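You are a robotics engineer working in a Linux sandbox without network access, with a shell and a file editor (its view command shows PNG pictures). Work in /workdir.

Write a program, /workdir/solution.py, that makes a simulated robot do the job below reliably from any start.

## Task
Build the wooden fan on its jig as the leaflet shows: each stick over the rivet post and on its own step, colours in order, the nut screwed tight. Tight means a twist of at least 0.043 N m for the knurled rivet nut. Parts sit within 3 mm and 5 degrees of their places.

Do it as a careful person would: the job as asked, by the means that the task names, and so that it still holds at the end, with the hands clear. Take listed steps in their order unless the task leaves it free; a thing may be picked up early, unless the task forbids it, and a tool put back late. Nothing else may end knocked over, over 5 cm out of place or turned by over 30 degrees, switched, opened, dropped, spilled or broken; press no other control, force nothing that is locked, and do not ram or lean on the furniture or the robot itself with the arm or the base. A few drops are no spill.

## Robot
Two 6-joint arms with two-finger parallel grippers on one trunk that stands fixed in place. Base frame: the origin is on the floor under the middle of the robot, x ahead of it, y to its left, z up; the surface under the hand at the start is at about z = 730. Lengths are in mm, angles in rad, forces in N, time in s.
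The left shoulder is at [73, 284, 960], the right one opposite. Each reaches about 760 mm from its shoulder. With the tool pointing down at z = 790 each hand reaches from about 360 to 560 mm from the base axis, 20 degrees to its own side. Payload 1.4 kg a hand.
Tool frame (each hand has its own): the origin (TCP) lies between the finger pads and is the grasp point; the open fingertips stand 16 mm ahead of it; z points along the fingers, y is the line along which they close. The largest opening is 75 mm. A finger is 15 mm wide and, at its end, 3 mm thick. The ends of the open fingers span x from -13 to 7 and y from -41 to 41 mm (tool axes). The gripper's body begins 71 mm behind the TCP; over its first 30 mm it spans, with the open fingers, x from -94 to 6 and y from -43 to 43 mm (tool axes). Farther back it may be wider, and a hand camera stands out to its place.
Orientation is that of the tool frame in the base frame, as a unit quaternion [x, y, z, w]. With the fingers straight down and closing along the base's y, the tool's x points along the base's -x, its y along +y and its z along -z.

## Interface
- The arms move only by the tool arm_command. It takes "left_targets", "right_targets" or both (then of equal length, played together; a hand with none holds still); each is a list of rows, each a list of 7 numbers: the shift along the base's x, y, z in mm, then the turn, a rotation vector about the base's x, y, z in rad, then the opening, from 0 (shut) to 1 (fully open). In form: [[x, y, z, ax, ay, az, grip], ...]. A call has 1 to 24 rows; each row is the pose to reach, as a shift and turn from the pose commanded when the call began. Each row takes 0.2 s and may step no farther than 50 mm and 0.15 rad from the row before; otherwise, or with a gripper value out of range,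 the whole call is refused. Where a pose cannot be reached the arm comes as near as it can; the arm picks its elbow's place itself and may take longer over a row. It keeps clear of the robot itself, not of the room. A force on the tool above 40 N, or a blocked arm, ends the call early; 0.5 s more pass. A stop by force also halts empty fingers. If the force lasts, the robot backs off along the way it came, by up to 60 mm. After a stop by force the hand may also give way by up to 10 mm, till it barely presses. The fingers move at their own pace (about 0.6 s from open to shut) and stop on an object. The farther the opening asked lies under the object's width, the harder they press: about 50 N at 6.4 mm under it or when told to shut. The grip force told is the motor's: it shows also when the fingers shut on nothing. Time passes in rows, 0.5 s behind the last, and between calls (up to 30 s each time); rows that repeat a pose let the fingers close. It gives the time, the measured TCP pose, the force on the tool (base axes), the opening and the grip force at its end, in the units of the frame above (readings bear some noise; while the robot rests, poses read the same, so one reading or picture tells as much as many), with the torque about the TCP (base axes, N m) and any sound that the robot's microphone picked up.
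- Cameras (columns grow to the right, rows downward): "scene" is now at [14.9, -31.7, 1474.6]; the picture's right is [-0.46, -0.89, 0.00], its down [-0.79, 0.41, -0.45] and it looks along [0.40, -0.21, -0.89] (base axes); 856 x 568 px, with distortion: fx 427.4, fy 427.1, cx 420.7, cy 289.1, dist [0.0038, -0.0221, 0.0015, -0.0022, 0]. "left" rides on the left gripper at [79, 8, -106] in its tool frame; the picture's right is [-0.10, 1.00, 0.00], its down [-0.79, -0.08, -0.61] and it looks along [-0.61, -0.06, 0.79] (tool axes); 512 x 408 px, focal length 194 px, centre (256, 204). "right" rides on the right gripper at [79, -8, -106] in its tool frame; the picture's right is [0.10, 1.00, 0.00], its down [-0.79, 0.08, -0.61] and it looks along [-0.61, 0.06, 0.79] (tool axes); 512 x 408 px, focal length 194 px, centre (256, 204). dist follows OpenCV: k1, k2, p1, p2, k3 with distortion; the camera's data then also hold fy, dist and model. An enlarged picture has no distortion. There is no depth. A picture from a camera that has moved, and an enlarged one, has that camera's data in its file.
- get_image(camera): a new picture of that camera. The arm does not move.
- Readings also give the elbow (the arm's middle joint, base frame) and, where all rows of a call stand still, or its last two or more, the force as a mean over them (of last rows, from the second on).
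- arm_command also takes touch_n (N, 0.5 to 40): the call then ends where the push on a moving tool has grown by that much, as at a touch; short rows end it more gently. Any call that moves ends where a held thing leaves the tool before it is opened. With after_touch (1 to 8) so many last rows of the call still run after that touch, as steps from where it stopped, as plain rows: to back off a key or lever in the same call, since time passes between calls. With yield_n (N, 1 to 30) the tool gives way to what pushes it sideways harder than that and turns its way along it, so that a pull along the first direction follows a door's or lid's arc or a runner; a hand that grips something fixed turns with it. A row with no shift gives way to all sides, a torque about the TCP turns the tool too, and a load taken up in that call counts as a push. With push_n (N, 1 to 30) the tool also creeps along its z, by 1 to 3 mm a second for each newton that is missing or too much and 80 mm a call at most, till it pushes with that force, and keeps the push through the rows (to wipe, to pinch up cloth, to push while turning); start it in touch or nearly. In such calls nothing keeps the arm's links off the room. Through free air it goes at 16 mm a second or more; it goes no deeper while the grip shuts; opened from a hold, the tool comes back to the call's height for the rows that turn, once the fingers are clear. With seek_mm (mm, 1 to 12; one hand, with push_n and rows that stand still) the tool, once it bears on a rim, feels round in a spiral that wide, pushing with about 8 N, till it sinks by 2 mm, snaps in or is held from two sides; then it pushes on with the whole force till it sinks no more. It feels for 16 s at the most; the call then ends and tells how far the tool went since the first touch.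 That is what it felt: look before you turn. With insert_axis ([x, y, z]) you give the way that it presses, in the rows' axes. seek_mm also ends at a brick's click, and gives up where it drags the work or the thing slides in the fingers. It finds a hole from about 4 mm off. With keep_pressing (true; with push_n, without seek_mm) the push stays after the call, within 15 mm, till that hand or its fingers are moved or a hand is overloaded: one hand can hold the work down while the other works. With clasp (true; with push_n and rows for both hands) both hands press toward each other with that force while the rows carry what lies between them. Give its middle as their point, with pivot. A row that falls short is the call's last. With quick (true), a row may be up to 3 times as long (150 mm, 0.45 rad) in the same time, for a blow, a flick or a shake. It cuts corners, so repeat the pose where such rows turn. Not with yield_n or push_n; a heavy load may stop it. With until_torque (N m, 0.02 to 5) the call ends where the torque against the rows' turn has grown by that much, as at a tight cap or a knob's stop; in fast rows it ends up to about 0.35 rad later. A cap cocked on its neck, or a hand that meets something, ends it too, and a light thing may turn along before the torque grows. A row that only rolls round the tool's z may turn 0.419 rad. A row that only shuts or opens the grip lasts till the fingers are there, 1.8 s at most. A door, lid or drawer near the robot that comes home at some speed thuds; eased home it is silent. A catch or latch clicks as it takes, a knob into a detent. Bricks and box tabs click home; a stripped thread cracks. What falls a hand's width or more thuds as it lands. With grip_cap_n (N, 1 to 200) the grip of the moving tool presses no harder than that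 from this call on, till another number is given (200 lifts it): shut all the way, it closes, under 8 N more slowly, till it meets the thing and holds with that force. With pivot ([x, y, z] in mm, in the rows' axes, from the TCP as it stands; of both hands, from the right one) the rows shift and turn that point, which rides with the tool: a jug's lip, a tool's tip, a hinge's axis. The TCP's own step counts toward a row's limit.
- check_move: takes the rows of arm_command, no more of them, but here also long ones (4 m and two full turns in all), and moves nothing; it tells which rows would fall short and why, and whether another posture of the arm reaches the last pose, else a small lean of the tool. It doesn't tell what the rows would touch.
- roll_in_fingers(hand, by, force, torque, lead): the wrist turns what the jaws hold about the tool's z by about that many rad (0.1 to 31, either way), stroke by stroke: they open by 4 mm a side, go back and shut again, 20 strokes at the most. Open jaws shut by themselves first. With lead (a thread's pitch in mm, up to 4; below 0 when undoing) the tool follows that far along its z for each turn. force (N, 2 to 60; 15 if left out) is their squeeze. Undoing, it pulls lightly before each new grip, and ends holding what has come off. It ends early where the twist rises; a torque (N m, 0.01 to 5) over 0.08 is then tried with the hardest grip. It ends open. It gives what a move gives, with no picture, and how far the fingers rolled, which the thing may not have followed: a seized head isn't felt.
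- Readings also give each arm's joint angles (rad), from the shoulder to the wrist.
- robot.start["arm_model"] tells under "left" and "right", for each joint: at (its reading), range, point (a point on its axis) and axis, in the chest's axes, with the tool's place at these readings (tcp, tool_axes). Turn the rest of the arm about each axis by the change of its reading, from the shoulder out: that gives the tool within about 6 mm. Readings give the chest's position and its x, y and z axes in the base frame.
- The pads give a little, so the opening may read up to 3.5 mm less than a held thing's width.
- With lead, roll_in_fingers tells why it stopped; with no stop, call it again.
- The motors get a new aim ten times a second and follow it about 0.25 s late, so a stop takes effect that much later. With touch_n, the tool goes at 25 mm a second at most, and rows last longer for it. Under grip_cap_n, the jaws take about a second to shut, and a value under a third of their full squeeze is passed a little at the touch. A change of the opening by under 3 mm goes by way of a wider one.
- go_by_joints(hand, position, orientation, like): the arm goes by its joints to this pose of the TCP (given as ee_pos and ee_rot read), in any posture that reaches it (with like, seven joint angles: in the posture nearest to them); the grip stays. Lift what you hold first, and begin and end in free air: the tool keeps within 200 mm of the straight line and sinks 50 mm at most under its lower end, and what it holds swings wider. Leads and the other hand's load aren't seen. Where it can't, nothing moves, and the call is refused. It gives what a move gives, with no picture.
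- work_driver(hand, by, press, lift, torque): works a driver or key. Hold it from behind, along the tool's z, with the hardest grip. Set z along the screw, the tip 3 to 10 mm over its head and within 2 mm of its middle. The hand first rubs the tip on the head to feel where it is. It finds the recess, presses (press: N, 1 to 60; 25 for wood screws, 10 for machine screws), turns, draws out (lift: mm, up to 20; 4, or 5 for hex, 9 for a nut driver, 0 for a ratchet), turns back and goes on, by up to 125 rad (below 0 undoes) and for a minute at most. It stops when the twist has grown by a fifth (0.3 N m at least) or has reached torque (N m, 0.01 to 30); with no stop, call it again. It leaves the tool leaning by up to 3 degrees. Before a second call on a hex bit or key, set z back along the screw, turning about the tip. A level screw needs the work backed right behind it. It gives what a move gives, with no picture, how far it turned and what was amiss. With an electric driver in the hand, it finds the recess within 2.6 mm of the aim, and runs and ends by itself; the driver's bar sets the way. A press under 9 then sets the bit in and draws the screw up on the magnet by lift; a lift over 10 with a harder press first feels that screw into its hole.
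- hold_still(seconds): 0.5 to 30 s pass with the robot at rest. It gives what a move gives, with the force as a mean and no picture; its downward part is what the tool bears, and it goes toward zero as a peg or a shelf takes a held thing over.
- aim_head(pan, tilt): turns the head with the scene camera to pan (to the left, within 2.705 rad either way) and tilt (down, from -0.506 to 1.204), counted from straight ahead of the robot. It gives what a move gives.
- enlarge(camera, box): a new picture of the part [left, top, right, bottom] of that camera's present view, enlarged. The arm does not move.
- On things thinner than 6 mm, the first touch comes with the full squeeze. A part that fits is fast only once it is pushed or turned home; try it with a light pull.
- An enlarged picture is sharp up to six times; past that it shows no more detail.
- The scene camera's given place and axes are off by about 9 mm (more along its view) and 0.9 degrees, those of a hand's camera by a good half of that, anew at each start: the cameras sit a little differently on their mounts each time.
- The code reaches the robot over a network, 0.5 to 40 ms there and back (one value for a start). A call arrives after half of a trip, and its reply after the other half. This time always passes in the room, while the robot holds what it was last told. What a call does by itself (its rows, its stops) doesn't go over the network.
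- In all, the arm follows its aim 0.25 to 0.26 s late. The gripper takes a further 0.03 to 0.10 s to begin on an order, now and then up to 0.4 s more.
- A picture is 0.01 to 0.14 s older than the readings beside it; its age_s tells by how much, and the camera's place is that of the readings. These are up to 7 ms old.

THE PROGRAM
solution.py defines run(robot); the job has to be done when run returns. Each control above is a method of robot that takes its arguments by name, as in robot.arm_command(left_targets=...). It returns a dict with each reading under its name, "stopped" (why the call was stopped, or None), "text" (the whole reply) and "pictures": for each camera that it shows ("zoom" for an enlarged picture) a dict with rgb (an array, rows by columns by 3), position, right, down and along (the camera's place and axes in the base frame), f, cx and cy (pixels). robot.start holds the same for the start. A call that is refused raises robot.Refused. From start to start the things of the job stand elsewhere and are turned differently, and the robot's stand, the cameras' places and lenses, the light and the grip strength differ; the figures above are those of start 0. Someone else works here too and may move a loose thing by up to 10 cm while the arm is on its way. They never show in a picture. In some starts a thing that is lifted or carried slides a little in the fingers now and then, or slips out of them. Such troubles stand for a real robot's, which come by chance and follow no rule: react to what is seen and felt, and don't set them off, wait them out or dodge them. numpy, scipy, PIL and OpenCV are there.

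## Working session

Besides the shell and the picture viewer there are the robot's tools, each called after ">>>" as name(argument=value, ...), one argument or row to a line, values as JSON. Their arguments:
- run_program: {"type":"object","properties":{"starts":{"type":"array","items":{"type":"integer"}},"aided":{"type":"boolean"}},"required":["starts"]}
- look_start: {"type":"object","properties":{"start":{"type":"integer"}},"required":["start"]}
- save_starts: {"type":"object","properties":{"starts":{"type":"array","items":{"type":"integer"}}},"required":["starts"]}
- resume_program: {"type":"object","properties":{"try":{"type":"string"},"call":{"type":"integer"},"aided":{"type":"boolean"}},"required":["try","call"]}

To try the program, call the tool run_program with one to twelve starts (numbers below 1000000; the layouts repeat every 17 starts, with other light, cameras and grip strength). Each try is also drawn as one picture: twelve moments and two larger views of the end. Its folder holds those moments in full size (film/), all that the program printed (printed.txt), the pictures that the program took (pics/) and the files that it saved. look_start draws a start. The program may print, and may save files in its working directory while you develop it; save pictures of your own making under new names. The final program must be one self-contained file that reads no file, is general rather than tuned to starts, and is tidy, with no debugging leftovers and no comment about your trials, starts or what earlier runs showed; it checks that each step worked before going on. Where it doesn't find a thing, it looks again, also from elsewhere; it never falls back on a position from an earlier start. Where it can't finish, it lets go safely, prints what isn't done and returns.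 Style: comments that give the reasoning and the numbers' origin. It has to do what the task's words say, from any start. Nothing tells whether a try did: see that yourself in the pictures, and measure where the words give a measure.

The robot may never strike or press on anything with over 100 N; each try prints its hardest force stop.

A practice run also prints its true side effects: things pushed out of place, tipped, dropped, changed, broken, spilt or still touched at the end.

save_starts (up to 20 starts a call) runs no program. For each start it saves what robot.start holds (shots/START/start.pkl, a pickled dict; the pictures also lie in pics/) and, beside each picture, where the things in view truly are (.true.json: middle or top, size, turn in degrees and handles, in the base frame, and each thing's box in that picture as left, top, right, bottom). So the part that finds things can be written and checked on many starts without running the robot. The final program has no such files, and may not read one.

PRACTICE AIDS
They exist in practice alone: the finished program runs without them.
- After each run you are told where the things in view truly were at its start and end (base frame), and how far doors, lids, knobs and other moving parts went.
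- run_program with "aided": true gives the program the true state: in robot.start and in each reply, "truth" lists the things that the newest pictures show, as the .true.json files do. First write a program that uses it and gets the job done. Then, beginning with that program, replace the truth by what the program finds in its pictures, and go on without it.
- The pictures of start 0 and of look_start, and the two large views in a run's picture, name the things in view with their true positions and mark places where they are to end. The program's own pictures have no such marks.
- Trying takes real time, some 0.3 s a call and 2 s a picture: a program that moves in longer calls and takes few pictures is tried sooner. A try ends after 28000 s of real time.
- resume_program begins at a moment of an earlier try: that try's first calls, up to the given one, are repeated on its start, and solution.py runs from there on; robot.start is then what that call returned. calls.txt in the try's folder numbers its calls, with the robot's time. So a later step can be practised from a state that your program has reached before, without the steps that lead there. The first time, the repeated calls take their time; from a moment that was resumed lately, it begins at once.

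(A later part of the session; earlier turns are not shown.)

```bash
cd /workdir; ls runs runs/*/pics | tail -30; cat $(ls -d runs/* | tail -1)/printed.txt
```

```text
004_zoom.json
004_zoom.png
005_zoom.json
005_zoom.png
006_zoom.json
006_zoom.png
007_zoom.json
007_zoom.png
008_zoom.json
008_zoom.png
009_zoom.json
009_zoom.png
010_zoom.json
010_zoom.png

runs/003_start0/pics:
000_left.json
000_left.png
000_right.json
000_right.png
000_scene.json
000_scene.png
003_right.json
003_right.png
004_zoom.json
004_zoom.png
005_zoom.json
005_zoom.png
006_zoom.json
006_zoom.png
/workdir/runs/003_start0 True 2
time_s: 2.5
left_ee_pos: [270.8, 291.6, 949.7]
left_ee_rot: [-0.009, 1.0, 0.011, -0.005]
left_wrist_force: [1.1, -0.4, 1.2]
left_torque: [-0.03, 0.01, 0.05]
left_grip_width: 74.9
left_gripper_force: 0.0
left_joint angles: [0.044, -0.045, 0.0, 1.993, 1.206, 1.593, 0.063]
left_elbow: [67.9, 299.9, 1223.9]
right_ee_pos: [157.5, -534.6, 1015.4]
right_ee_rot: [0.005, 1.0, -0.003, 0.0]
right_wrist_force: [0.5, 0.7, -0.2]
right_torque: [0.0, 0.02, 0.01]
right_grip_width: 74.9
right_gripper_force: 0.0
right_joint angles: [-1.028, 0.012, 0.0, 1.672, 1.452, 1.574, -1.018]
right_elbow: [72.2, -319.9, 1224.0]
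left joints allow a turn about the tool's z of: [2.269, -2.094]
chest position: [-0.1, -0.0, 960.1]
chest axes: [[1.0, 0.0, 0.0], [0.0, 1.0, 0.0], [0.0, 0.0, 1.0]]
head pan, tilt: [-0.48, 1.103] dict_keys([]) 2.60074782371521
time_s: 4.1
left_ee_pos: [270.8, 293.7, 949.7]
left_ee_rot: [0.004, 1.0, 0.011, -0.005]
left_wrist_force: [1.9, -0.6, 1.6]
left_torque: [-0.02, -0.02, 0.01]
left_grip_width: 74.9
left_gripper_force: 0.1
left_joint angles: [0.04, -0.047, 0.0, 1.993, 1.206, 1.593, 0.033]
left_elbow: [67.9, 299.9, 1223.9]
right_ee_pos: [388.2, -223.9, 855.6]
right_ee_rot: [-0.021, 1.0, 0.002, 0.002]
right_wrist_force: [-1.4, 0.0, 0.9]
right_torque: [0.03, 0.04, 0.01]
right_grip_width: 74.9
right_gripper_force: 0.0
right_joint angles: [0.206, 0.497, 0.0, 1.703, 0.935, 1.567, 0.162]
right_elbow: [203.0, -270.2, 1192.1]
chest position: [-0.1, -0.0, 960.1]
chest axes: [[1.0, 0.0001, 0.0], [-0.0001, 1.0, 0.0], [0.0, 0.0, 1.0]]
head pan, tilt: [-0.48, 1.103] dict_keys([]) 1.6881794929504395
taken dict_keys(['stopped', 'text', 'taken', 'pictures'])
1.00 times; it has an f, cx and cy of its own (408, 512, 3)
2.00 times; it has an f, cx and cy of its own (408, 512, 3)
2.49 times; it has an f, cx and cy of its own (408, 512, 3)
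[ 391. -225.  850.] [-1.6  2.7  5. ] [-0.006, 1.0, 0.003, 0.004] [-1.4, 0.2, 0.5] [0.204, 0.499, 0.0, 1.703, 0.93, 1.567, 0.192] 4.9
[ 392. -225.  850.] [-3.1  2.3  2.8] [-0.006, 1.0, 0.002, 0.001] [-2.8, -1.0, -0.1] [0.204, 0.506, 0.0, 1.703, 0.93, 1.567, 0.192] 5.6
[ 393. -225.  850.] [-4.2  2.2  2.8] [-0.006, 1.0, 0.002, 0.0] [-3.4, 0.0, -0.4] [0.204, 0.506, 0.0, 1.703, 0.93, 1.567, 0.192] 6.3
[ 394. -225.  850.] [-5.1  2.2  2.8] [-0.006, 1.0, 0.002, 0.001] [-2.2, -0.1, 0.7] [0.204, 0.506, 0.0, 1.703, 0.93, 1.567, 0.192] 7.1
[ 395. -225.  850.] [-4.5  2.5  2.8] [-0.006, 1.0, 0.002, 0.002] [-3.1, -0.2, 0.9] [0.204, 0.51, 0.0, 1.696, 0.932, 1.567, 0.192] 7.8
[ 396. -225.  850.] [-4.4  2.9  2.6] [-0.006, 1.0, 0.002, 0.003] [-3.7, -0.4, -0.1] [0.204, 0.513, 0.0, 1.691, 0.932, 1.567, 0.192] 8.5
[ 397. -225.  850.] [-3.8  2.7  2.8] [-0.005, 1.0, 0.002, 0.004] [-4.1, -1.1, 0.2] [0.202, 0.517, 0.0, 1.686, 0.932, 1.567, 0.192] 9.2
[ 398. -225.  850.] [-2.7  2.8  2.9] [-0.005, 1.0, 0.003, 0.005] [-3.4, -0.4, 0.3] [0.202, 0.52, 0.0, 1.677, 0.932, 1.567, 0.192] 10.2
[ 397. -225.  850.] [-1.7  2.2  2.9] [-0.004, 1.0, 0.003, 0.004] [-3.2, 0.0, -0.2] [0.201, 0.52, 0.0, 1.677, 0.934, 1.567, 0.192] 10.9
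[ 396. -225.  850.] [-0.5  2.2  3. ] [-0.004, 1.0, 0.003, 0.004] [-2.1, -1.2, -0.2] [0.201, 0.52, 0.0, 1.677, 0.934, 1.567, 0.192] 11.6
[ 395. -225.  850.] [0.6 2.3 3. ] [-0.004, 1.0, 0.003, 0.005] [-1.0, 0.7, 0.0] [0.201, 0.52, 0.0, 1.677, 0.934, 1.567, 0.192] 12.3
[ 394. -225.  850.] [1.7 2.3 3.1] [-0.004, 1.0, 0.003, 0.005] [0.4, -0.5, 0.4] [0.201, 0.52, 0.0, 1.677, 0.934, 1.567, 0.192] 13.0
[ 393. -225.  850.] [2.7 2.3 3. ] [-0.004, 1.0, 0.003, 0.005] [0.0, 0.9, -0.4] [0.201, 0.52, 0.0, 1.677, 0.934, 1.567, 0.192] 13.8
[ 392. -225.  850.] [3.7 2.2 3. ] [-0.004, 1.0, 0.003, 0.005] [1.7, 0.0, 0.5] [0.201, 0.52, 0.0, 1.677, 0.932, 1.567, 0.192] 14.5
[ 391. -225.  850.] [3.3 2.1 2.5] [-0.004, 1.0, 0.003, 0.004] [1.6, 0.6, 0.6] [0.201, 0.52, 0.0, 1.681, 0.932, 1.567, 0.192] 15.2
[ 390. -225.  850.] [2.6 1.8 1.2] [-0.004, 1.0, 0.002, 0.001] [2.0, 0.4, 0.3] [0.201, 0.52, 0.0, 1.688, 0.932, 1.567, 0.192] 15.9
[ 389. -225.  850.] [2.6 2.  0.8] [-0.004, 1.0, 0.002, -0.001] [1.2, 0.3, 0.9] [0.201, 0.52, 0.0, 1.689, 0.932, 1.567, 0.192] 16.7
[ 388. -225.  850.] [ 0.1  1.3 -1.7] [-0.004, 1.0, 0.001, -0.005] [2.7, 0.5, 0.6] [0.202, 0.52, 0.0, 1.703, 0.929, 1.567, 0.192] 17.4
[ 387. -225.  850.] [ 0.3  1.2 -1.8] [-0.004, 1.0, 0.001, -0.006] [2.6, 0.6, -0.1] [0.202, 0.52, 0.0, 1.705, 0.929, 1.567, 0.192] 18.1
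[ 386. -225.  850.] [ 1.1  1.6 -1.8] [-0.005, 1.0, 0.001, -0.006] [2.6, 1.6, 0.3] [0.204, 0.52, 0.0, 1.705, 0.929, 1.567, 0.192] 18.8
[ 387. -225.  850.] [ 0.1  1.1 -2.1] [-0.004, 1.0, 0.001, -0.006] [3.2, -0.4, -0.4] [0.202, 0.52, 0.0, 1.707, 0.927, 1.567, 0.192] 19.6
[ 388. -225.  850.] [-0.9  1.  -2.2] [-0.004, 1.0, 0.001, -0.006] [1.2, 0.6, -0.1] [0.202, 0.52, 0.0, 1.707, 0.927, 1.567, 0.192] 20.3
[ 389. -225.  850.] [-2.   1.  -2.2] [-0.004, 1.0, 0.001, -0.006] [0.7, -0.6, 1.2] [0.201, 0.52, 0.0, 1.707, 0.927, 1.567, 0.192] 21.0
[ 390. -225.  850.] [-3.   0.6 -2.7] [-0.004, 1.0, 0.001, -0.007] [-1.2, -0.7, -0.6] [0.201, 0.52, 0.0, 1.707, 0.927, 1.567, 0.192] 21.7
[ 390. -224.  850.] [-3.  -0.2 -2.7] [-0.004, 1.0, 0.001, -0.007] [-0.5, 0.3, -0.7] [0.201, 0.52, 0.0, 1.707, 0.927, 1.567, 0.192] 22.4
[ 390. -223.  850.] [-3.2 -0.3 -2.6] [-0.005, 1.0, 0.001, -0.007] [-0.3, 0.4, -0.2] [0.204, 0.52, 0.0, 1.707, 0.927, 1.567, 0.194] 23.2
[ 390. -222.  850.] [-3.2 -0.8 -2.5] [-0.005, 1.0, 0.001, -0.007] [0.0, -0.7, -0.3] [0.204, 0.52, 0.0, 1.707, 0.927, 1.567, 0.195] 23.9
[ 390. -221.  850.] [-3.4 -1.3 -2.3] [-0.003, 1.0, 0.001, -0.007] [-0.8, 0.0, -0.8] [0.206, 0.52, 0.0, 1.707, 0.927, 1.567, 0.199] 24.6
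[ 390. -220.  850.] [-3.4 -2.1 -2.3] [-0.003, 1.0, 0.001, -0.007] [-0.7, -1.8, -0.3] [0.206, 0.52, 0.0, 1.707, 0.927, 1.567, 0.199] 25.3
[ 390. -219.  850.] [-3.4 -2.9 -2.3] [-0.002, 1.0, 0.001, -0.007] [-1.8, -0.6, 0.3] [0.206, 0.52, 0.0, 1.707, 0.929, 1.567, 0.202] 26.1
[ 390. -218.  850.] [-3.2 -3.1 -2.5] [-0.002, 1.0, 0.001, -0.006] [-1.7, -0.2, -0.5] [0.209, 0.52, 0.0, 1.707, 0.929, 1.567, 0.204] 26.8
[ 390. -217.  850.] [-3.8 -1.9 -2.6] [-0.003, 1.0, 0.001, -0.007] [-1.5, -0.8, -0.3] [0.215, 0.52, 0.0, 1.705, 0.929, 1.567, 0.209] 27.5
[ 390. -218.  850.] [-3.7 -1.1 -2.6] [-0.002, 1.0, 0.001, -0.006] [-1.4, -1.5, -0.6] [0.215, 0.52, 0.0, 1.705, 0.929, 1.567, 0.209] 28.2
[ 390. -219.  850.] [-3.3 -0.6 -2.3] [-0.002, 1.0, 0.001, -0.006] [-1.1, 0.0, -0.4] [0.213, 0.52, 0.0, 1.705, 0.927, 1.567, 0.209] 28.9
[ 390. -220.  850.] [-3.3 -0.1 -2.3] [-0.001, 1.0, 0.001, -0.006] [-2.9, 0.0, 0.4] [0.211, 0.52, 0.0, 1.705, 0.929, 1.567, 0.209] 29.7
[ 390. -221.  850.] [-3.2  0.  -2.2] [0.0, 1.0, 0.001, -0.006] [-1.0, 0.0, 0.1] [0.209, 0.52, 0.0, 1.705, 0.927, 1.567, 0.208] 30.4
[ 390. -222.  850.] [-3.1  0.9 -2.2] [0.0, 1.0, 0.001, -0.006] [-0.3, -0.8, -0.4] [0.208, 0.52, 0.0, 1.705, 0.927, 1.567, 0.208] 31.1
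[ 390. -223.  850.] [-3.1  1.7 -2.2] [0.0, 1.0, 0.001, -0.006] [-0.5, 0.3, -0.2] [0.208, 0.52, 0.0, 1.705, 0.927, 1.567, 0.208] 31.8
[ 390. -224.  850.] [-3.   2.6 -2.1] [0.0, 1.0, 0.001, -0.006] [0.6, -0.3, 0.0] [0.208, 0.52, 0.0, 1.705, 0.927, 1.567, 0.208] 32.7
[ 390. -225.  850.] [-2.6  2.9 -2. ] [0.001, 1.0, 0.001, -0.006] [-0.1, 0.3, -1.0] [0.206, 0.52, 0.0, 1.705, 0.929, 1.567, 0.206] 33.4
[ 390. -226.  850.] [-2.3  3.1 -2.2] [0.001, 1.0, 0.001, -0.005] [-0.7, 0.1, 0.0] [0.202, 0.52, 0.0, 1.705, 0.927, 1.567, 0.204] 34.1
[ 390. -227.  850.] [-2.   3.1 -1.9] [0.001, 1.0, 0.001, -0.005] [0.2, 0.9, -0.9] [0.201, 0.52, 0.0, 1.705, 0.927, 1.567, 0.201] 34.8
[ 390. -228.  850.] [-2.2  3.1 -1.8] [0.001, 1.0, 0.001, -0.006] [-1.4, 0.2, -0.2] [0.197, 0.52, 0.0, 1.705, 0.929, 1.567, 0.199] 35.6
[ 390. -229.  850.] [-1.8  2.9 -1.8] [0.001, 1.0, 0.001, -0.005] [-0.5, 0.4, -0.7] [0.194, 0.52, 0.0, 1.705, 0.929, 1.567, 0.195] 36.3
[ 390. -228.  850.] [-1.6  2.2 -1.9] [0.0, 1.0, 0.001, -0.005] [1.0, 1.2, 0.0] [0.195, 0.52, 0.0, 1.705, 0.927, 1.567, 0.195] 37.0
[ 390. -227.  850.] [-1.6  1.2 -1.8] [0.0, 1.0, 0.001, -0.005] [0.4, 0.3, 0.2] [0.195, 0.52, 0.0, 1.705, 0.927, 1.567, 0.195] 37.7
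[ 390. -226.  850.] [-1.7  0.9 -2.1] [0.0, 1.0, 0.001, -0.005] [1.5, 0.1, 0.5] [0.197, 0.52, 0.0, 1.705, 0.927, 1.567, 0.195] 38.5
[ 390. -225.  850.] [-2.1  0.4 -1.9] [-0.001, 1.0, 0.001, -0.005] [-1.2, 0.1, -0.4] [0.199, 0.52, 0.0, 1.705, 0.927, 1.567, 0.197] 39.2
[ 390. -225.  851.] [-2.2  0.1 -2.8] [-0.001, 1.0, 0.001, -0.005] [-0.4, -0.3, -1.0] [0.199, 0.52, 0.0, 1.705, 0.929, 1.567, 0.197] 39.9
[ 390. -225.  852.] [-2.2 -0.1 -3.6] [-0.001, 1.0, 0.001, -0.006] [-0.2, -0.3, -0.6] [0.197, 0.518, 0.0, 1.705, 0.929, 1.567, 0.197] 40.6
[ 390. -225.  853.] [-2.2 -0.1 -4.6] [-0.001, 1.0, 0.001, -0.006] [-0.2, -0.6, -1.6] [0.197, 0.518, 0.0, 1.705, 0.929, 1.567, 0.197] 41.3
[ 390. -225.  854.] [-2.4  0.1 -5.4] [-0.001, 1.0, 0.001, -0.006] [-0.6, 0.8, -0.6] [0.199, 0.518, 0.0, 1.703, 0.93, 1.567, 0.197] 42.1
[ 390. -225.  855.] [-3.7 -0.2 -6.2] [-0.001, 1.0, 0.0, -0.009] [-1.5, -0.5, -1.2] [0.197, 0.518, 0.0, 1.703, 0.937, 1.567, 0.197] 42.8
[ 390. -225.  856.] [-4.4 -0.9 -6.7] [0.0, 1.0, 0.0, -0.011] [0.2, 1.2, -1.6] [0.197, 0.518, 0.0, 1.703, 0.941, 1.567, 0.195] 43.5
[ 390. -225.  857.] [-5.  -1.  -7.4] [0.0, 1.0, -0.001, -0.012] [-1.4, 0.3, -1.0] [0.195, 0.518, 0.0, 1.703, 0.944, 1.567, 0.195] 44.2
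[ 390. -225.  858.] [-4.8 -1.1 -7.8] [0.0, 1.0, -0.001, -0.012] [-1.3, 0.1, -1.7] [0.195, 0.518, 0.0, 1.702, 0.946, 1.567, 0.195] 45.0
[ 390. -225.  857.] [-4.4 -1.  -6.4] [0.0, 1.0, -0.001, -0.011] [-1.3, 0.1, -1.6] [0.195, 0.518, 0.0, 1.7, 0.948, 1.567, 0.195] 45.7
[ 390. -225.  856.] [-4.5 -1.1 -5.5] [0.0, 1.0, -0.001, -0.011] [-0.9, -0.3, -0.7] [0.195, 0.518, 0.0, 1.698, 0.948, 1.567, 0.195] 46.4
[ 390. -225.  855.] [-4.3 -1.1 -4.5] [0.0, 1.0, -0.001, -0.011] [-1.3, 1.1, -0.9] [0.195, 0.518, 0.0, 1.698, 0.946, 1.567, 0.195] 47.1
[ 390. -225.  854.] [-4.  -1.4 -3.6] [0.0, 1.0, 0.0, -0.01] [0.0, -0.1, -1.2] [0.195, 0.518, 0.0, 1.698, 0.946, 1.567, 0.195] 47.9
[ 390. -225.  853.] [-3.6 -0.6 -2.7] [0.0, 1.0, 0.0, -0.01] [-0.6, -0.1, -0.1] [0.195, 0.518, 0.0, 1.698, 0.944, 1.567, 0.195] 48.6
[ 390. -225.  852.] [-2.9 -0.6 -1.7] [0.0, 1.0, 0.0, -0.009] [0.4, -0.4, -0.2] [0.197, 0.518, 0.0, 1.698, 0.942, 1.567, 0.195] 49.3
[ 390. -225.  851.] [-2.2 -0.1 -0.9] [-0.001, 1.0, 0.0, -0.007] [1.6, 0.5, -0.1] [0.197, 0.518, 0.0, 1.698, 0.939, 1.567, 0.197] 50.0
[ 390. -225.  850.] [-1.7  0.3 -0.2] [-0.001, 1.0, 0.001, -0.006] [-0.5, -0.4, -0.2] [0.199, 0.518, 0.0, 1.698, 0.935, 1.567, 0.197] 50.7
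[ 390. -225.  849.] [-0.5  0.3  0.5] [-0.001, 1.0, 0.001, -0.004] [-0.1, 0.3, 0.2] [0.197, 0.518, 0.0, 1.698, 0.932, 1.567, 0.197] 51.5
[ 390. -225.  848.] [-0.4  0.3  1.4] [-0.001, 1.0, 0.001, -0.004] [1.4, -0.4, -0.6] [0.197, 0.518, 0.0, 1.698, 0.93, 1.567, 0.197] 52.2
[ 390. -225.  847.] [0.5 0.3 2.3] [-0.001, 1.0, 0.002, -0.002] [2.1, -0.5, 0.5] [0.197, 0.518, 0.0, 1.698, 0.927, 1.567, 0.195] 52.9
[ 390. -225.  846.] [1.9 0.7 3. ] [-0.001, 1.0, 0.002, 0.001] [1.2, 1.1, 1.1] [0.197, 0.518, 0.0, 1.7, 0.92, 1.567, 0.197] 53.6
[ 390. -225.  847.] [1.6 0.7 2. ] [-0.001, 1.0, 0.002, 0.001] [0.6, 0.4, -0.3] [0.197, 0.518, 0.0, 1.7, 0.922, 1.567, 0.197] 54.4
[ 390. -225.  848.] [1.6 0.7 1. ] [-0.001, 1.0, 0.002, 0.001] [0.4, 0.6, 0.5] [0.197, 0.518, 0.0, 1.7, 0.922, 1.567, 0.197] 55.1
[ 390. -225.  849.] [1.5 0.6 0.1] [-0.001, 1.0, 0.002, 0.001] [0.3, -0.1, 0.2] [0.197, 0.518, 0.0, 1.7, 0.922, 1.567, 0.197] 55.8
[ 390. -225.  850.] [ 1.   0.7 -1. ] [-0.001, 1.0, 0.002, 0.0] [0.2, 0.4, 0.8] [0.197, 0.518, 0.0, 1.7, 0.922, 1.567, 0.197] 56.5
time_s: 60.0
left_ee_pos: [269.0, 293.7, 949.0]
left_ee_rot: [0.005, 1.0, 0.011, -0.006]
left_wrist_force: [0.6, 0.0, -0.1]
left_mean force: [0.82, -0.27, 0.09]
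left_torque: [0.03, 0.01, 0.05]
left_grip_width: 74.9
left_gripper_force: 0.0
left_joint angles: [0.04, -0.051, 0.0, 2.002, 1.204, 1.592, 0.031]
left_elbow: [66.0, 300.0, 1223.9]
right_ee_pos: [391.0, -224.3, 849.0]
right_ee_rot: [-0.001, 1.0, 0.002, 0.0]
right_wrist_force: [0.9, 0.2, 0.5]
right_mean force: [0.32, 0.15, 0.14]
right_torque: [0.01, -0.02, 0.0]
right_grip_width: 74.9
right_gripper_force: 0.1
right_joint angles: [0.197, 0.518, 0.0, 1.7, 0.922, 1.567, 0.197]
right_elbow: [208.0, -270.0, 1189.0]
chest position: [-0.1, -0.0, 960.1]
chest axes: [[1.0, 0.0, 0.0], [0.0, 1.0, 0.0], [0.0, 0.0, 1.0]]
head pan, tilt: [-0.48, 1.103]
{'stopped': None, 'text': 'right hand would fall short: row 1 (row 1: joint 4 at its end (1 is at the shoulder); short by 57.0 mm and 0.0 rad; no clear posture reaches the last pose from here; it does with the tool turned by [0.0, -0.262, 0.0] rad about the base axes)', 'right hand would fall short': 'row 1 (row 1: joint 4 at its end (1 is at the shoulder); short by 57.0 mm and 0.0 rad; no clear posture reaches the last pose from here; it does with the tool turned by [0.0, -0.262, 0.0] rad about the base axes)', 'pictures': {}}
62.61991047859192
```

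View /workdir/runs/003_start0/pics/004_zoom.png

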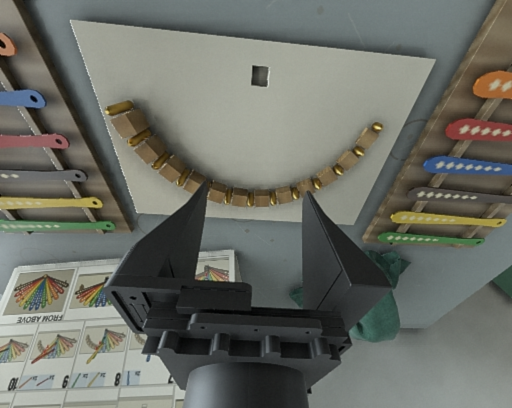

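View /workdir/runs/003_start0/pics/005_zoom.png

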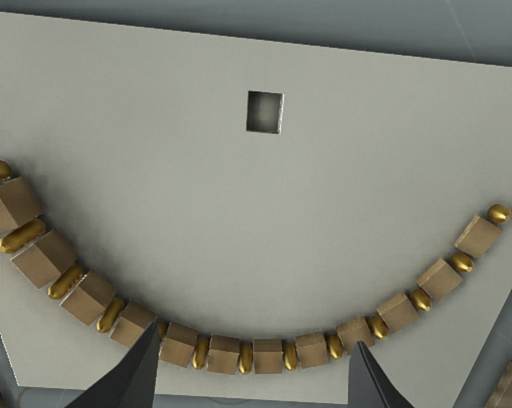

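View /workdir/runs/003_start0/film.png

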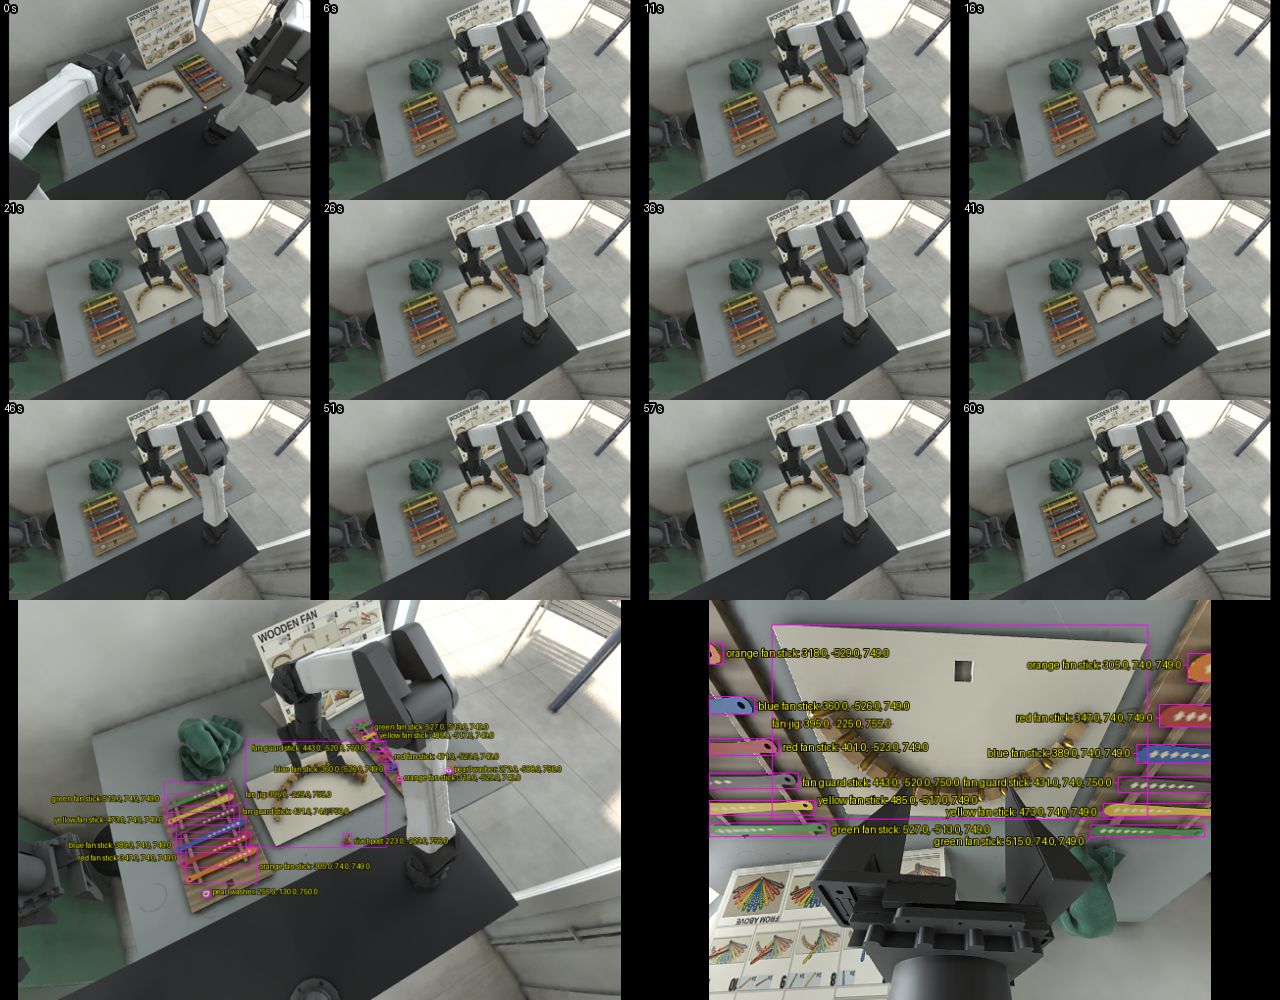

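```bash
cd /workdir; mkdir -p src dev; cat > dev/base0.py <<'EOF'
import numpy as np, time, pickle, cv2
from scipy.spatial.transform import Rotation
def rot(v): return cv2.Rodrigues(np.asarray(v,float))[0]
def rotvec(m): return Rotation.from_matrix(m).as_rotvec()
def rz(a): return rot([0,0,a])
def pose(r,p):
    t=np.eye(4); t[:3,:3]=r; t[:3,3]=p; return t
def inv(t): return pose(t[:3,:3].T,-t[:3,:3].T@t[:3,3])
def apply(t,p): return np.asarray(p,float)@t[:3,:3].T+t[:3,3]
DOWN=np.diag([-1.,1,-1])
def hand(p,yaw=0,pitch=0,roll=0):
    return pose(rz(yaw)@rot([0,-pitch,0])@rot([roll,0,0])@DOWN,p)
J=[0,1,3,4,5,6]
class Kin:
    def __init__(s,start,side):
        m=start['arm_model'][side]; c=np.array([0,0,960.])
        s.at=np.array(m['at'])[J]; s.lim=np.array(m['range'])[J]
        s.point=np.array(m['point'])[J]+c; s.axis=np.array(m['axis'])[J]
        s.axis/=np.linalg.norm(s.axis,axis=1)[:,None]
        s.t0=pose(Rotation.from_matrix(np.array(m['tool_axes']).T).as_matrix(),m['tcp']+c)
    def fk(s,q,jac=False):
        t=np.eye(4); ax=[];pt=[]
        for a,p,d in zip(s.axis,s.point,q-s.at):
            ax.append(t[:3,:3]@a); pt.append(apply(t,p))
            r=rot(a*d); t=t@pose(r,p-r@p)
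        t=t@s.t0
        if not jac: return t
        ax=np.array(ax)
        return t,np.vstack([np.cross(ax,t[:3,3]-np.array(pt)).T,ax.T])
    def ik(s,T,q):
        q=np.array(q,float)
        for _ in range(60):
            t,j=s.fk(q,True)
            e=np.r_[T[:3,3]-t[:3,3],200*rotvec(T[:3,:3]@t[:3,:3].T)]
            if np.abs(e).max()<1e-3: return q
            j[3:]*=200
            d=np.linalg.solve(j.T@j+4*np.eye(6),j.T@e)
            q=np.clip(q+d*min(1,.4/np.abs(d).max()),s.lim[:,0],s.lim[:,1])
        return None
class Log:
    def __init__(s,robot):
        s.r=robot; s.start=robot.start; s.Refused=robot.Refused; s.log=[('start',{},{k:v for k,v in robot.start.items() if k!='pictures'})]
    def __getattr__(s,n):
        def f(**kw):
            r=getattr(s.r,n)(**kw)
            s.log.append((n,kw,{k:v for k,v in r.items() if k!='pictures'})); return r
        return f
    def note(s,**kw): s.log[-1][2].update(kw)
    def save(s): pickle.dump(s.log,open('log.pkl','wb'))
class Arm(Kin):
    def __init__(s,robot,side):
        super().__init__(robot.start,side); s.robot=robot; s.side=side; s.grip=1.
        s.read(robot.start); s.cmd=s.T.copy()
    def read(s,r):
        s.r=r; s.T=pose(Rotation.from_quat(r[s.side+'_ee_rot']).as_matrix(),r[s.side+'_ee_pos']); s.q=np.array(r[s.side+'_joint angles'])[J]
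        s.width=r[s.side+'_grip_width']; s.force=np.array(r[s.side+'_wrist_force'])
    def play(s,Ts,grip=None,**kw):
        if grip is not None: s.grip=grip
        for i in range(0,len(Ts),24):
            rows=[[*map(float,t[:3,3]-s.cmd[:3,3]),*map(float,rotvec(t[:3,:3]@s.cmd[:3,:3].T)),float(s.grip)] for t in Ts[i:i+24]]
            r=s.robot.arm_command(**{s.side+'_targets':rows},**kw); s.cmd=Ts[i:i+24][-1].copy(); s.read(r)
            s.robot.note(cmd=s.cmd.copy(),side=s.side)
            if r['stopped']: print('stopped',r['stopped']); s.cmd=s.T.copy(); break
        return r
    def move(s,T,step=45,hold=0,**kw):
        d=T[:3,3]-s.cmd[:3,3]; w=rotvec(T[:3,:3]@s.cmd[:3,:3].T)
        n=int(max(np.linalg.norm(d)/step,np.linalg.norm(w)/.14))+1
        return s.play([pose(rot(w*k/n)@s.cmd[:3,:3],s.cmd[:3,3]+d*k/n) for k in range(1,n+1)]+[T]*hold,**kw)
    def cam(s):
        sg=1 if s.side=='left' else -1
        r=np.array([[-.097*sg,.995,0],[-.787,-.077*sg,-.612],[-.609,-.06*sg,.791]]).T
        return s.T@pose(Rotation.from_matrix(r).as_matrix(),[79.5,7.8*sg,-106.3])
    def zoom(s,p=None,k=1):
        if p is None: u,v=256,204
        else:
            c=apply(inv(s.cam()),p); u,v=256+194.4*c[0]/c[2],204+194.4*c[1]/c[2]
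        w,h=256/k,204/k; u=np.clip(u,w,512-w); v=np.clip(v,h,408-h)
        r=s.robot.enlarge(camera=s.side,box=[int(round(x)) for x in (u-w,v-h,u+w,v+h)])
        s.robot.note(T=s.T.copy(),q=s.q.copy(),side=s.side,width=s.width)
        return r['pictures']['zoom']
def run(robot):
    robot=Log(robot)
    try: main(robot)
    finally: robot.save()
EOF
cat > dev/e1.py <<'EOF'
def main(robot):
    L=Arm(robot,'left'); A=Arm(robot,'right'); d=np.radians
    L.move(hand([270,330,960]))
    n=lambda: len(robot.log)
    S=np.array([330,-225,742.])
    for p,yaw,pit in (([400,-225,900],0,0),([400,-225,830],0,0),([380,-170,830],50,0),([380,-280,830],-50,0),([350,-225,830],0,25),([330,-130,810],-90,30),([330,-300,810],85,30)):
        A.move(hand(p,d(yaw),d(pit)),hold=3); print(n(),p,yaw,pit,A.T[:3,3])
        A.zoom(); A.zoom(S,5)
        for a in (-55,0,55): A.zoom(S+[130*np.cos(d(a)),130*np.sin(d(a)),20],3)
    A.move(hand([330,-260,860]))
    P=np.array([223,-229,756.])
    for p,yaw,pit in (([300,-229,830],0,0),([260,-229,810],0,0),([223,-260,800],-90,25)):
        A.move(hand(p,d(yaw),d(pit)),hold=3); print(n(),p,yaw,pit,A.T[:3,3])
        A.zoom(); A.zoom(P,3)
    N=np.array([215,-420,738.])
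    for p,yaw,pit in (([240,-420,800],-40,0),([215,-420,785],-90,25)):
        A.move(hand(p,d(yaw),d(pit)),hold=3); print(n(),p,yaw,pit,A.T[:3,3])
        A.zoom(); A.zoom(N,3)
    W=np.array([272,-588,750.])
    for p,yaw,pit in (([272,-640,800],-90,0),([272,-588,790],-90,25)):
        A.move(hand(p,d(yaw),d(pit)),hold=3); print(n(),p,yaw,pit,A.T[:3,3])
        A.zoom(); A.zoom(W,4)
    for p,yaw,pit in (([401,-600,900],-86,0),([401,-560,830],-86,0),([401,-500,800],-86,0),([400,-529,800],0,0)):
        A.move(hand(p,d(yaw),d(pit)),hold=3); print(n(),p,yaw,pit,A.T[:3,3])
        A.zoom(); A.zoom([401,-523,750],2); A.zoom([395,-442,750],4)
    A.move(hand([395,-225,900]),hold=3)
    for g in (1,.4,.2,0):
        A.move(A.cmd,grip=g,hold=3); print(n(),g,A.width); A.zoom(); A.zoom(A.T[:3,3],2.5); A.zoom(A.T[:3,3]+[0,0,-10],6)
    A.move(hand([200,-560,1000]))
    print(n())
EOF
cat dev/base0.py dev/e1.py > solution.py
```

```text
(no output)
```

>>> run_program(
  starts=[0,17],
)

```text
start 0: the program ran to its end; ended at 62 s after 100 calls; force stops 0; side effects: none; picture: runs/004_start0/film.png
truly, at the start (base frame, mm): fan jig middle [395.0, -225.0, 755.0], turned -90.0 degrees; rivet post middle [223.0, -229.0, 756.0], turned 2.0 degrees; pearl washer middle [255.0, 130.0, 750.0], turned -90.0 degrees; pearl washer middle [272.0, -588.0, 750.0], turned -86.0 degrees; fan guard stick middle [443.0, -520.0, 750.0], turned -86.0 degrees; red fan stick middle [347.0, 74.0, 749.0], turned -90.0 degrees; orange fan stick middle [318.0, -529.0, 749.0], turned -86.0 degrees; yellow fan stick middle [473.0, 74.0, 749.0], turned -90.0 degrees; green fan stick middle [527.0, -513.0, 749.0], turned -86.0 degrees; blue fan stick middle [389.0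, 74.0, 749.0], turned -90.0 degrees; blue fan stick middle [360.0, -526.0, 749.0], turned -86.0 degrees; green fan stick middle [515.0, 74.0, 749.0], turned -90.0 degrees; yellow fan stick middle [485.0, -517.0, 749.0], turned -86.0 degrees; orange fan stick middle [305.0, 74.0, 749.0], turned -90.0 degrees; red fan stick middle [401.0, -523.0, 749.0], turned -86.0 degrees; fan guard stick middle [431.0, 74.0, 750.0], turned -90.0 degrees
truly, at the end (base frame, mm): fan jig middle [395.0, -225.0, 755.0], turned -90.0 degrees; rivet post middle [223.0, -229.0, 756.0], turned 2.0 degrees; pearl washer middle [255.0, 130.0, 750.0], turned -90.0 degrees; pearl washer middle [272.0, -588.0, 750.0], turned -86.0 degrees; fan guard stick middle [443.0, -520.0, 750.0], turned -86.0 degrees; red fan stick middle [347.0, 74.0, 749.0], turned -90.0 degrees; orange fan stick middle [318.0, -529.0, 749.0], turned -86.0 degrees; yellow fan stick middle [473.0, 74.0, 749.0], turned -90.0 degrees; green fan stick middle [527.0, -513.0, 749.0], turned -86.0 degrees; blue fan stick middle [389.0, 74.0, 749.0], turned -90.0 degrees; blue fan stick middle [360.0, -526.0, 749.0], turned -86.0 degrees; green fan stick middle [515.0, 74.0, 749.0], turned -90.0 degrees; yellow fan stick middle [485.0, -517.0, 749.0], turned -86.0 degrees; orange fan stick middle [305.0, 74.0, 749.0], turned -90.0 degrees; red fan stick middle [401.0, -523.0, 749.0], turned -86.0 degrees; fan guard stick middle [431.0, 74.0, 750.0], turned -90.0 degrees
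3 [400, -225, 900] 0 0 [ 397.  -224.1  900.8]
9 [400, -225, 830] 0 0 [ 404.  -223.3  834.3]
15 [380, -170, 830] 50 0 [ 381.  -170.5  826.6]
21 [380, -280, 830] -50 0 [ 378.4 -278.2  825.7]
27 [350, -225, 830] 0 25 [ 349.9 -225.6  828.1]
33 [330, -130, 810] -90 30 [ 333.1 -145.3  813.7]
40 [330, -300, 810] 85 30 [ 332.4 -310.5  816. ]
47 [300, -229, 830] 0 0 [ 303.2 -245.1  831.8]
50 [260, -229, 810] 0 0 [ 261.5 -244.3  814.4]
53 [223, -260, 800] -90 25 [ 233.2 -268.2  804.8]
56 [240, -420, 800] -40 0 [ 241.9 -429.3  804.7]
59 [215, -420, 785] -90 25 [ 225.3 -429.1  789.2]
62 [272, -640, 800] -90 0 [ 281.  -634.3  827.8]
stopped stopped in row 2 (right hand): the arm was blocked; the commanded pose is now the measured one
65 [272, -588, 790] -90 25 [ 282.5 -634.6  819.7]
68 [401, -600, 900] -86 0 [ 401.7 -596.4  910.2]
72 [401, -560, 830] -86 0 [ 396.2 -557.1  825.4]
76 [401, -500, 800] -86 0 [ 396.6 -497.7  796.9]
80 [400, -529, 800] 0 0 [ 400.4 -531.7  808. ]
85 1 74.9
89 0.4 30.4
93 0.2 15.3
97 0 0.0
101

start 17: the program ran to its end; ended at 62 s after 100 calls; force stops 1, the hardest at 40 N; side effects: none; picture: runs/004_start17/film.png
truly, at the start (base frame, mm): fan jig middle [395.0, -225.0, 755.0], turned -90.0 degrees; rivet post middle [223.0, -229.0, 756.0], turned 2.0 degrees; pearl washer middle [255.0, 130.0, 750.0], turned -90.0 degrees; pearl washer middle [272.0, -588.0, 750.0], turned -86.0 degrees; fan guard stick middle [443.0, -520.0, 750.0], turned -86.0 degrees; red fan stick middle [347.0, 74.0, 749.0], turned -90.0 degrees; orange fan stick middle [318.0, -529.0, 749.0], turned -86.0 degrees; yellow fan stick middle [473.0, 74.0, 749.0], turned -90.0 degrees; green fan stick middle [527.0, -513.0, 749.0], turned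 -86.0 degrees; blue fan stick middle [389.0, 74.0, 749.0], turned -90.0 degrees; blue fan stick middle [360.0, -526.0, 749.0], turned -86.0 degrees; green fan stick middle [515.0, 74.0, 749.0], turned -90.0 degrees; yellow fan stick middle [485.0, -517.0, 749.0], turned -86.0 degrees; orange fan stick middle [305.0, 74.0, 749.0], turned -90.0 degrees; red fan stick middle [401.0, -523.0, 749.0], turned -86.0 degrees; fan guard stick middle [431.0, 74.0, 750.0], turned -90.0 degrees
truly, at the end (base frame, mm): fan jig middle [395.0, -225.0, 755.0], turned -90.0 degrees; rivet post middle [223.0, -229.0, 756.0], turned 2.0 degrees; pearl washer middle [255.0, 130.0, 750.0], turned -90.0 degrees; pearl washer middle [272.0, -588.0, 750.0], turned -86.0 degrees; fan guard stick middle [443.0, -520.0, 750.0], turned -86.0 degrees; red fan stick middle [347.0, 74.0, 749.0], turned -90.0 degrees; orange fan stick middle [318.0, -529.0, 749.0], turned -86.0 degrees; yellow fan stick middle [473.0, 74.0, 749.0], turned -90.0 degrees; green fan stick middle [527.0, -513.0, 749.0], turned -86.0 degrees; blue fan stick middle [389.0, 74.0, 749.0], turned -90.0 degrees; blue fan stick middle [360.0, -526.0, 749.0], turned -86.0 degrees; green fan stick middle [515.0, 74.0, 749.0], turned -90.0 degrees; yellow fan stick middle [485.0, -517.0, 749.0], turned -86.0 degrees; orange fan stick middle [305.0, 74.0, 749.0], turned -90.0 degrees; red fan stick middle [401.0, -523.0, 749.0], turned -86.0 degrees; fan guard stick middle [431.0, 74.0, 750.0], turned -90.0 degrees
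3 [400, -225, 900] 0 0 [ 393.8 -224.9  899.2]
9 [400, -225, 830] 0 0 [ 400.5 -224.5  836.2]
15 [380, -170, 830] 50 0 [ 378.7 -172.5  829.1]
21 [380, -280, 830] -50 0 [ 378.9 -280.8  826.9]
27 [350, -225, 830] 0 25 [ 349.4 -226.3  826.8]
33 [330, -130, 810] -90 30 [ 335.4 -145.6  815.2]
40 [330, -300, 810] 85 30 [ 331.9 -310.8  815.1]
47 [300, -229, 830] 0 0 [ 304.9 -243.2  833.4]
50 [260, -229, 810] 0 0 [ 262.3 -243.2  811.9]
53 [223, -260, 800] -90 25 [ 233.5 -267.8  803.7]
56 [240, -420, 800] -40 0 [ 245.2 -431.2  805.2]
59 [215, -420, 785] -90 25 [ 224.7 -429.3  789.6]
stopped stopped in row 8 (right hand): the force on the tool passed its limit at 40 N (the readings are from after the stop); the commanded pose is now the measured one
62 [272, -640, 800] -90 0 [ 285.6 -646.2  804.2]
65 [272, -588, 790] -90 25 [ 272.1 -598.8  787.7]
68 [401, -600, 900] -86 0 [ 401.9 -616.3  906. ]
72 [401, -560, 830] -86 0 [ 398.1 -571.2  819.8]
76 [401, -500, 800] -86 0 [ 401.4 -508.3  792.9]
80 [400, -529, 800] 0 0 [ 402.8 -542.9  807.3]
85 1 75.0
89 0.4 29.6
93 0.2 14.6
97 0 0.0
101
```

```bash
cd /workdir; ls -la --time-style=full-iso runs/00[45]*/ ; ls -la --time-style=full-iso runs/004*/pics | sed -n '10p;$p'; ls -la --time-style=full-iso runs/005*/pics | sed -n '10p;$p'
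```

```text
runs/004_start0/:
total 1644
drwxr-xr-x 4 agent agent    4096 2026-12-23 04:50:22.739572590 +0000 .
drwxr-xr-x 6 agent agent    4096 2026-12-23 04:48:20.563566750 +0000 ..
-rw-r--r-- 1 agent agent    1881 1970-01-01 00:00:00.000000000 +0000 calls.txt
drwxr-xr-x 2 agent agent    4096 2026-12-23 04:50:22.727572590 +0000 film
-rw-r--r-- 1 agent agent 1534236 1970-01-01 00:00:00.000000000 +0000 film.png
-rw-r--r-- 1 agent agent  112852 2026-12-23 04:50:12.853823276 +0000 log.pkl
drwxr-xr-x 2 agent agent    4096 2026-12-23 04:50:10.366299380 +0000 pics
-rw-r--r-- 1 agent agent    1022 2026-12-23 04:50:12.850940792 +0000 printed.txt
-rw-r--r-- 1 agent agent    5800 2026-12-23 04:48:20.570508101 +0000 solution.py

runs/004_start17/:
total 1624
drwxr-xr-x 4 agent agent    4096 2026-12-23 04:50:22.219572566 +0000 .
drwxr-xr-x 6 agent agent    4096 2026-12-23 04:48:20.563566750 +0000 ..
-rw-r--r-- 1 agent agent    1881 1970-01-01 00:00:00.000000000 +0000 calls.txt
drwxr-xr-x 2 agent agent    4096 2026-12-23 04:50:22.207572565 +0000 film
-rw-r--r-- 1 agent agent 1512073 1970-01-01 00:00:00.000000000 +0000 film.png
-rw-r--r-- 1 agent agent  113401 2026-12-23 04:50:11.846782576 +0000 log.pkl
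drwxr-xr-x 2 agent agent    4096 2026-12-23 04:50:09.485537307 +0000 pics
-rw-r--r-- 1 agent agent    1088 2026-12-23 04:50:11.842583510 +0000 printed.txt
-rw-r--r-- 1 agent agent    5800 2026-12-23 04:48:20.414784769 +0000 solution.py
-rw-r--r-- 1 agent agent 669661 1970-01-01 00:00:00.000000000 +0000 000_scene.png
-rw-r--r-- 1 agent agent 221569 1970-01-01 00:00:00.000000000 +0000 109_zoom.pngls: cannot access 'runs/005*/pics': No such file or directory
```

View /workdir/runs/004_start17/film.png

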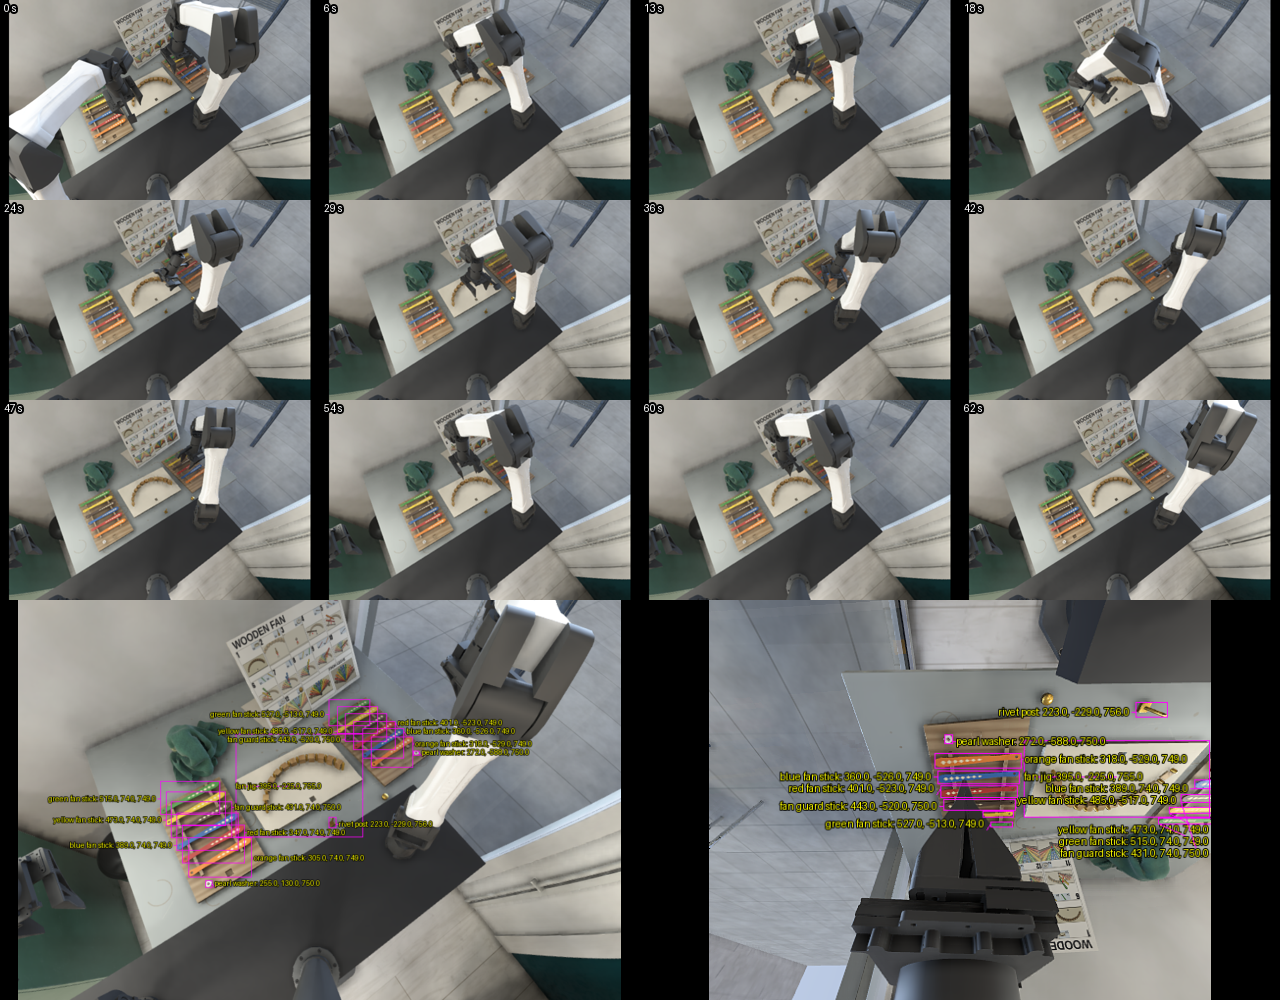

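```bash
cd /workdir; cat > dev/mont.py <<'EOF'
import sys,cv2,numpy as np,glob
def mont(files,out,cols=3,scale=1,labels=None):
    ims=[]
    for k,f in enumerate(files):
        i=cv2.imread(f) if isinstance(f,str) else f.copy()
        if ims and i.shape!=ims[0].shape: i=cv2.resize(i,ims[0].shape[1::-1])
        elif scale!=1: i=cv2.resize(i,None,fx=scale,fy=scale,interpolation=cv2.INTER_AREA if scale<1 else cv2.INTER_CUBIC)
        l=labels[k] if labels else (f.split('/')[-1][:-4] if isinstance(f,str) else str(k))
        cv2.putText(i,l,(4,16),0,.5,(0,0,255),1,cv2.LINE_AA); ims.append(i)
    while len(ims)%cols: ims.append(np.zeros_like(ims[0]))
    cv2.imwrite(out,np.vstack([np.hstack(ims[i:i+cols]) for i in range(0,len(ims),cols)]))
if __name__=='__main__':
    run=sys.argv[1]; cols=int(sys.argv[2]); sc=float(sys.argv[3])
    fs=[]
    for a in sys.argv[4:]:
        r=range(int(a.split('-')[0]),int(a.split('-')[-1])+1)
        for n in r: fs+=glob.glob(f'runs/{run}/pics/{n:03d}_*.png')
    mont(fs,'my/m.png',cols,sc)
EOF
ls runs/004_start0/pics | grep png | tr '\n' ' '; python3 - <<'EOF'
import pickle
l=pickle.load(open('runs/004_start17/log.pkl','rb'))
for i in (32,60,61): print(i,l[i][0],[x for x in l[i][2]['text'].split('\n') if not x.startswith('left') and 'chest' not in x])
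EOF
```

```text
000_left.png 000_right.png 000_scene.png 004_zoom.png 005_zoom.png 006_zoom.png 007_zoom.png 008_zoom.png 010_zoom.png 011_zoom.png 012_zoom.png 013_zoom.png 014_zoom.png 016_zoom.png 017_zoom.png 018_zoom.png 019_zoom.png 020_zoom.png 023_zoom.png 024_zoom.png 025_zoom.png 026_zoom.png 027_zoom.png 029_zoom.png 030_zoom.png 031_zoom.png 032_zoom.png 033_zoom.png 036_zoom.png 037_zoom.png 038_zoom.png 039_zoom.png 040_zoom.png 044_zoom.png 045_zoom.png 046_zoom.png 047_zoom.png 048_zoom.png 052_zoom.png 053_zoom.png 055_zoom.png 056_zoom.png 058_zoom.png 059_zoom.png 062_zoom.png 063_zoom.png 065_zoom.png 066_zoom.png 068_zoom.png 069_zoom.png 072_zoom.png 073_zoom.png 075_zoom.png 076_zoom.png 077_zoom.png 079_zoom.png 080_zoom.png 081_zoom.png 084_zoom.png 085_zoom.png 086_zoom.png 088_zoom.png 089_zoom.png 090_zoom.png 094_zoom.png 095_zoom.png 096_zoom.png 098_zoom.png 099_zoom.png 100_zoom.png 102_zoom.png 103_zoom.png 104_zoom.png 107_zoom.png 108_zoom.png 109_zoom.png 32 arm_command ['time_s: 18.2', 'right_ee_pos: [335.4, -145.6, 815.2]', 'right_ee_rot: [0.6, 0.759, -0.157, 0.2]', 'right_wrist_force: [-1.9, -3.2, 0.2]', 'right_torque: [-0.02, -0.02, 0.03]', 'right_grip_width: 75.0', 'right_gripper_force: 0.1', 'right_joint angles: [0.637, 0.463, 0.0, 1.948, 0.948, 2.039, 2.028]', 'right_elbow: [170.9, -218.0, 1195.8]', 'right hand out of reach, approached as far as the arm can: row 11 (row 11: joint 6 at its end (1 is at the shoulder); short by 6.0 mm and 0.087 rad)', "right joints allow a turn about the tool's z of: [0.0, -4.189]", 'head pan, tilt: [-0.571, 1.145]']
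60 enlarge ['2.99 times; it has an f, cx and cy of its own']
61 arm_command ['time_s: 40.0', 'right_ee_pos: [285.6, -646.2, 804.2]', 'right_ee_rot: [0.521, 0.849, 0.068, 0.046]', 'right_wrist_force: [1.8, -1.3, -1.3]', 'right_mean force: [6.14, -13.0, -5.8]', 'right_torque: [0.04, -0.04, 0.01]', 'right_grip_width: 75.0', 'right_gripper_force: 0.0', 'right_joint angles: [-1.063, 0.848, 0.0, 1.335, 0.944, 1.407, 0.038]', 'right_elbow: [165.8, -490.9, 1134.9]', "right joints allow a turn about the tool's z of: [2.094, -2.094]", 'the right forearm leant on something, up to 40 N', 'head pan, tilt: [-0.571, 1.145]', 'stops so far: 1, the hardest at 40 N', 'stopped in row 8 (right hand): the force on the tool passed its limit at 40 N (the readings are from after the stop); the commanded pose is now the measured one']
```

```bash
cd /workdir; python3 dev/mont.py 004_start0 3 1 10-14 29-33 36 37; cp my/m.png my/a.png; python3 dev/mont.py 004_start0 3 1 53 56 59 63 66 69 73 80 81 84 86 90; cp my/m.png my/b.png;  python3 dev/mont.py 004_start0 3 1 94-109; cat runs/004_start0/calls.txt | sed -n '18,36p'
```

```text
18 9.6 s enlarge
19 9.6 s enlarge
20 13.4 s arm_command
21 13.4 s enlarge
22 13.4 s enlarge
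23 13.4 s enlarge
24 13.4 s enlarge
25 13.5 s enlarge
26 16.0 s arm_command
27 16.0 s enlarge
28 16.0 s enlarge
29 16.1 s enlarge
30 16.1 s enlarge
31 16.1 s enlarge
32 18.8 s arm_command
33 18.8 s enlarge
34 18.9 s enlarge
35 18.9 s enlarge
36 18.9 s enlarge
```

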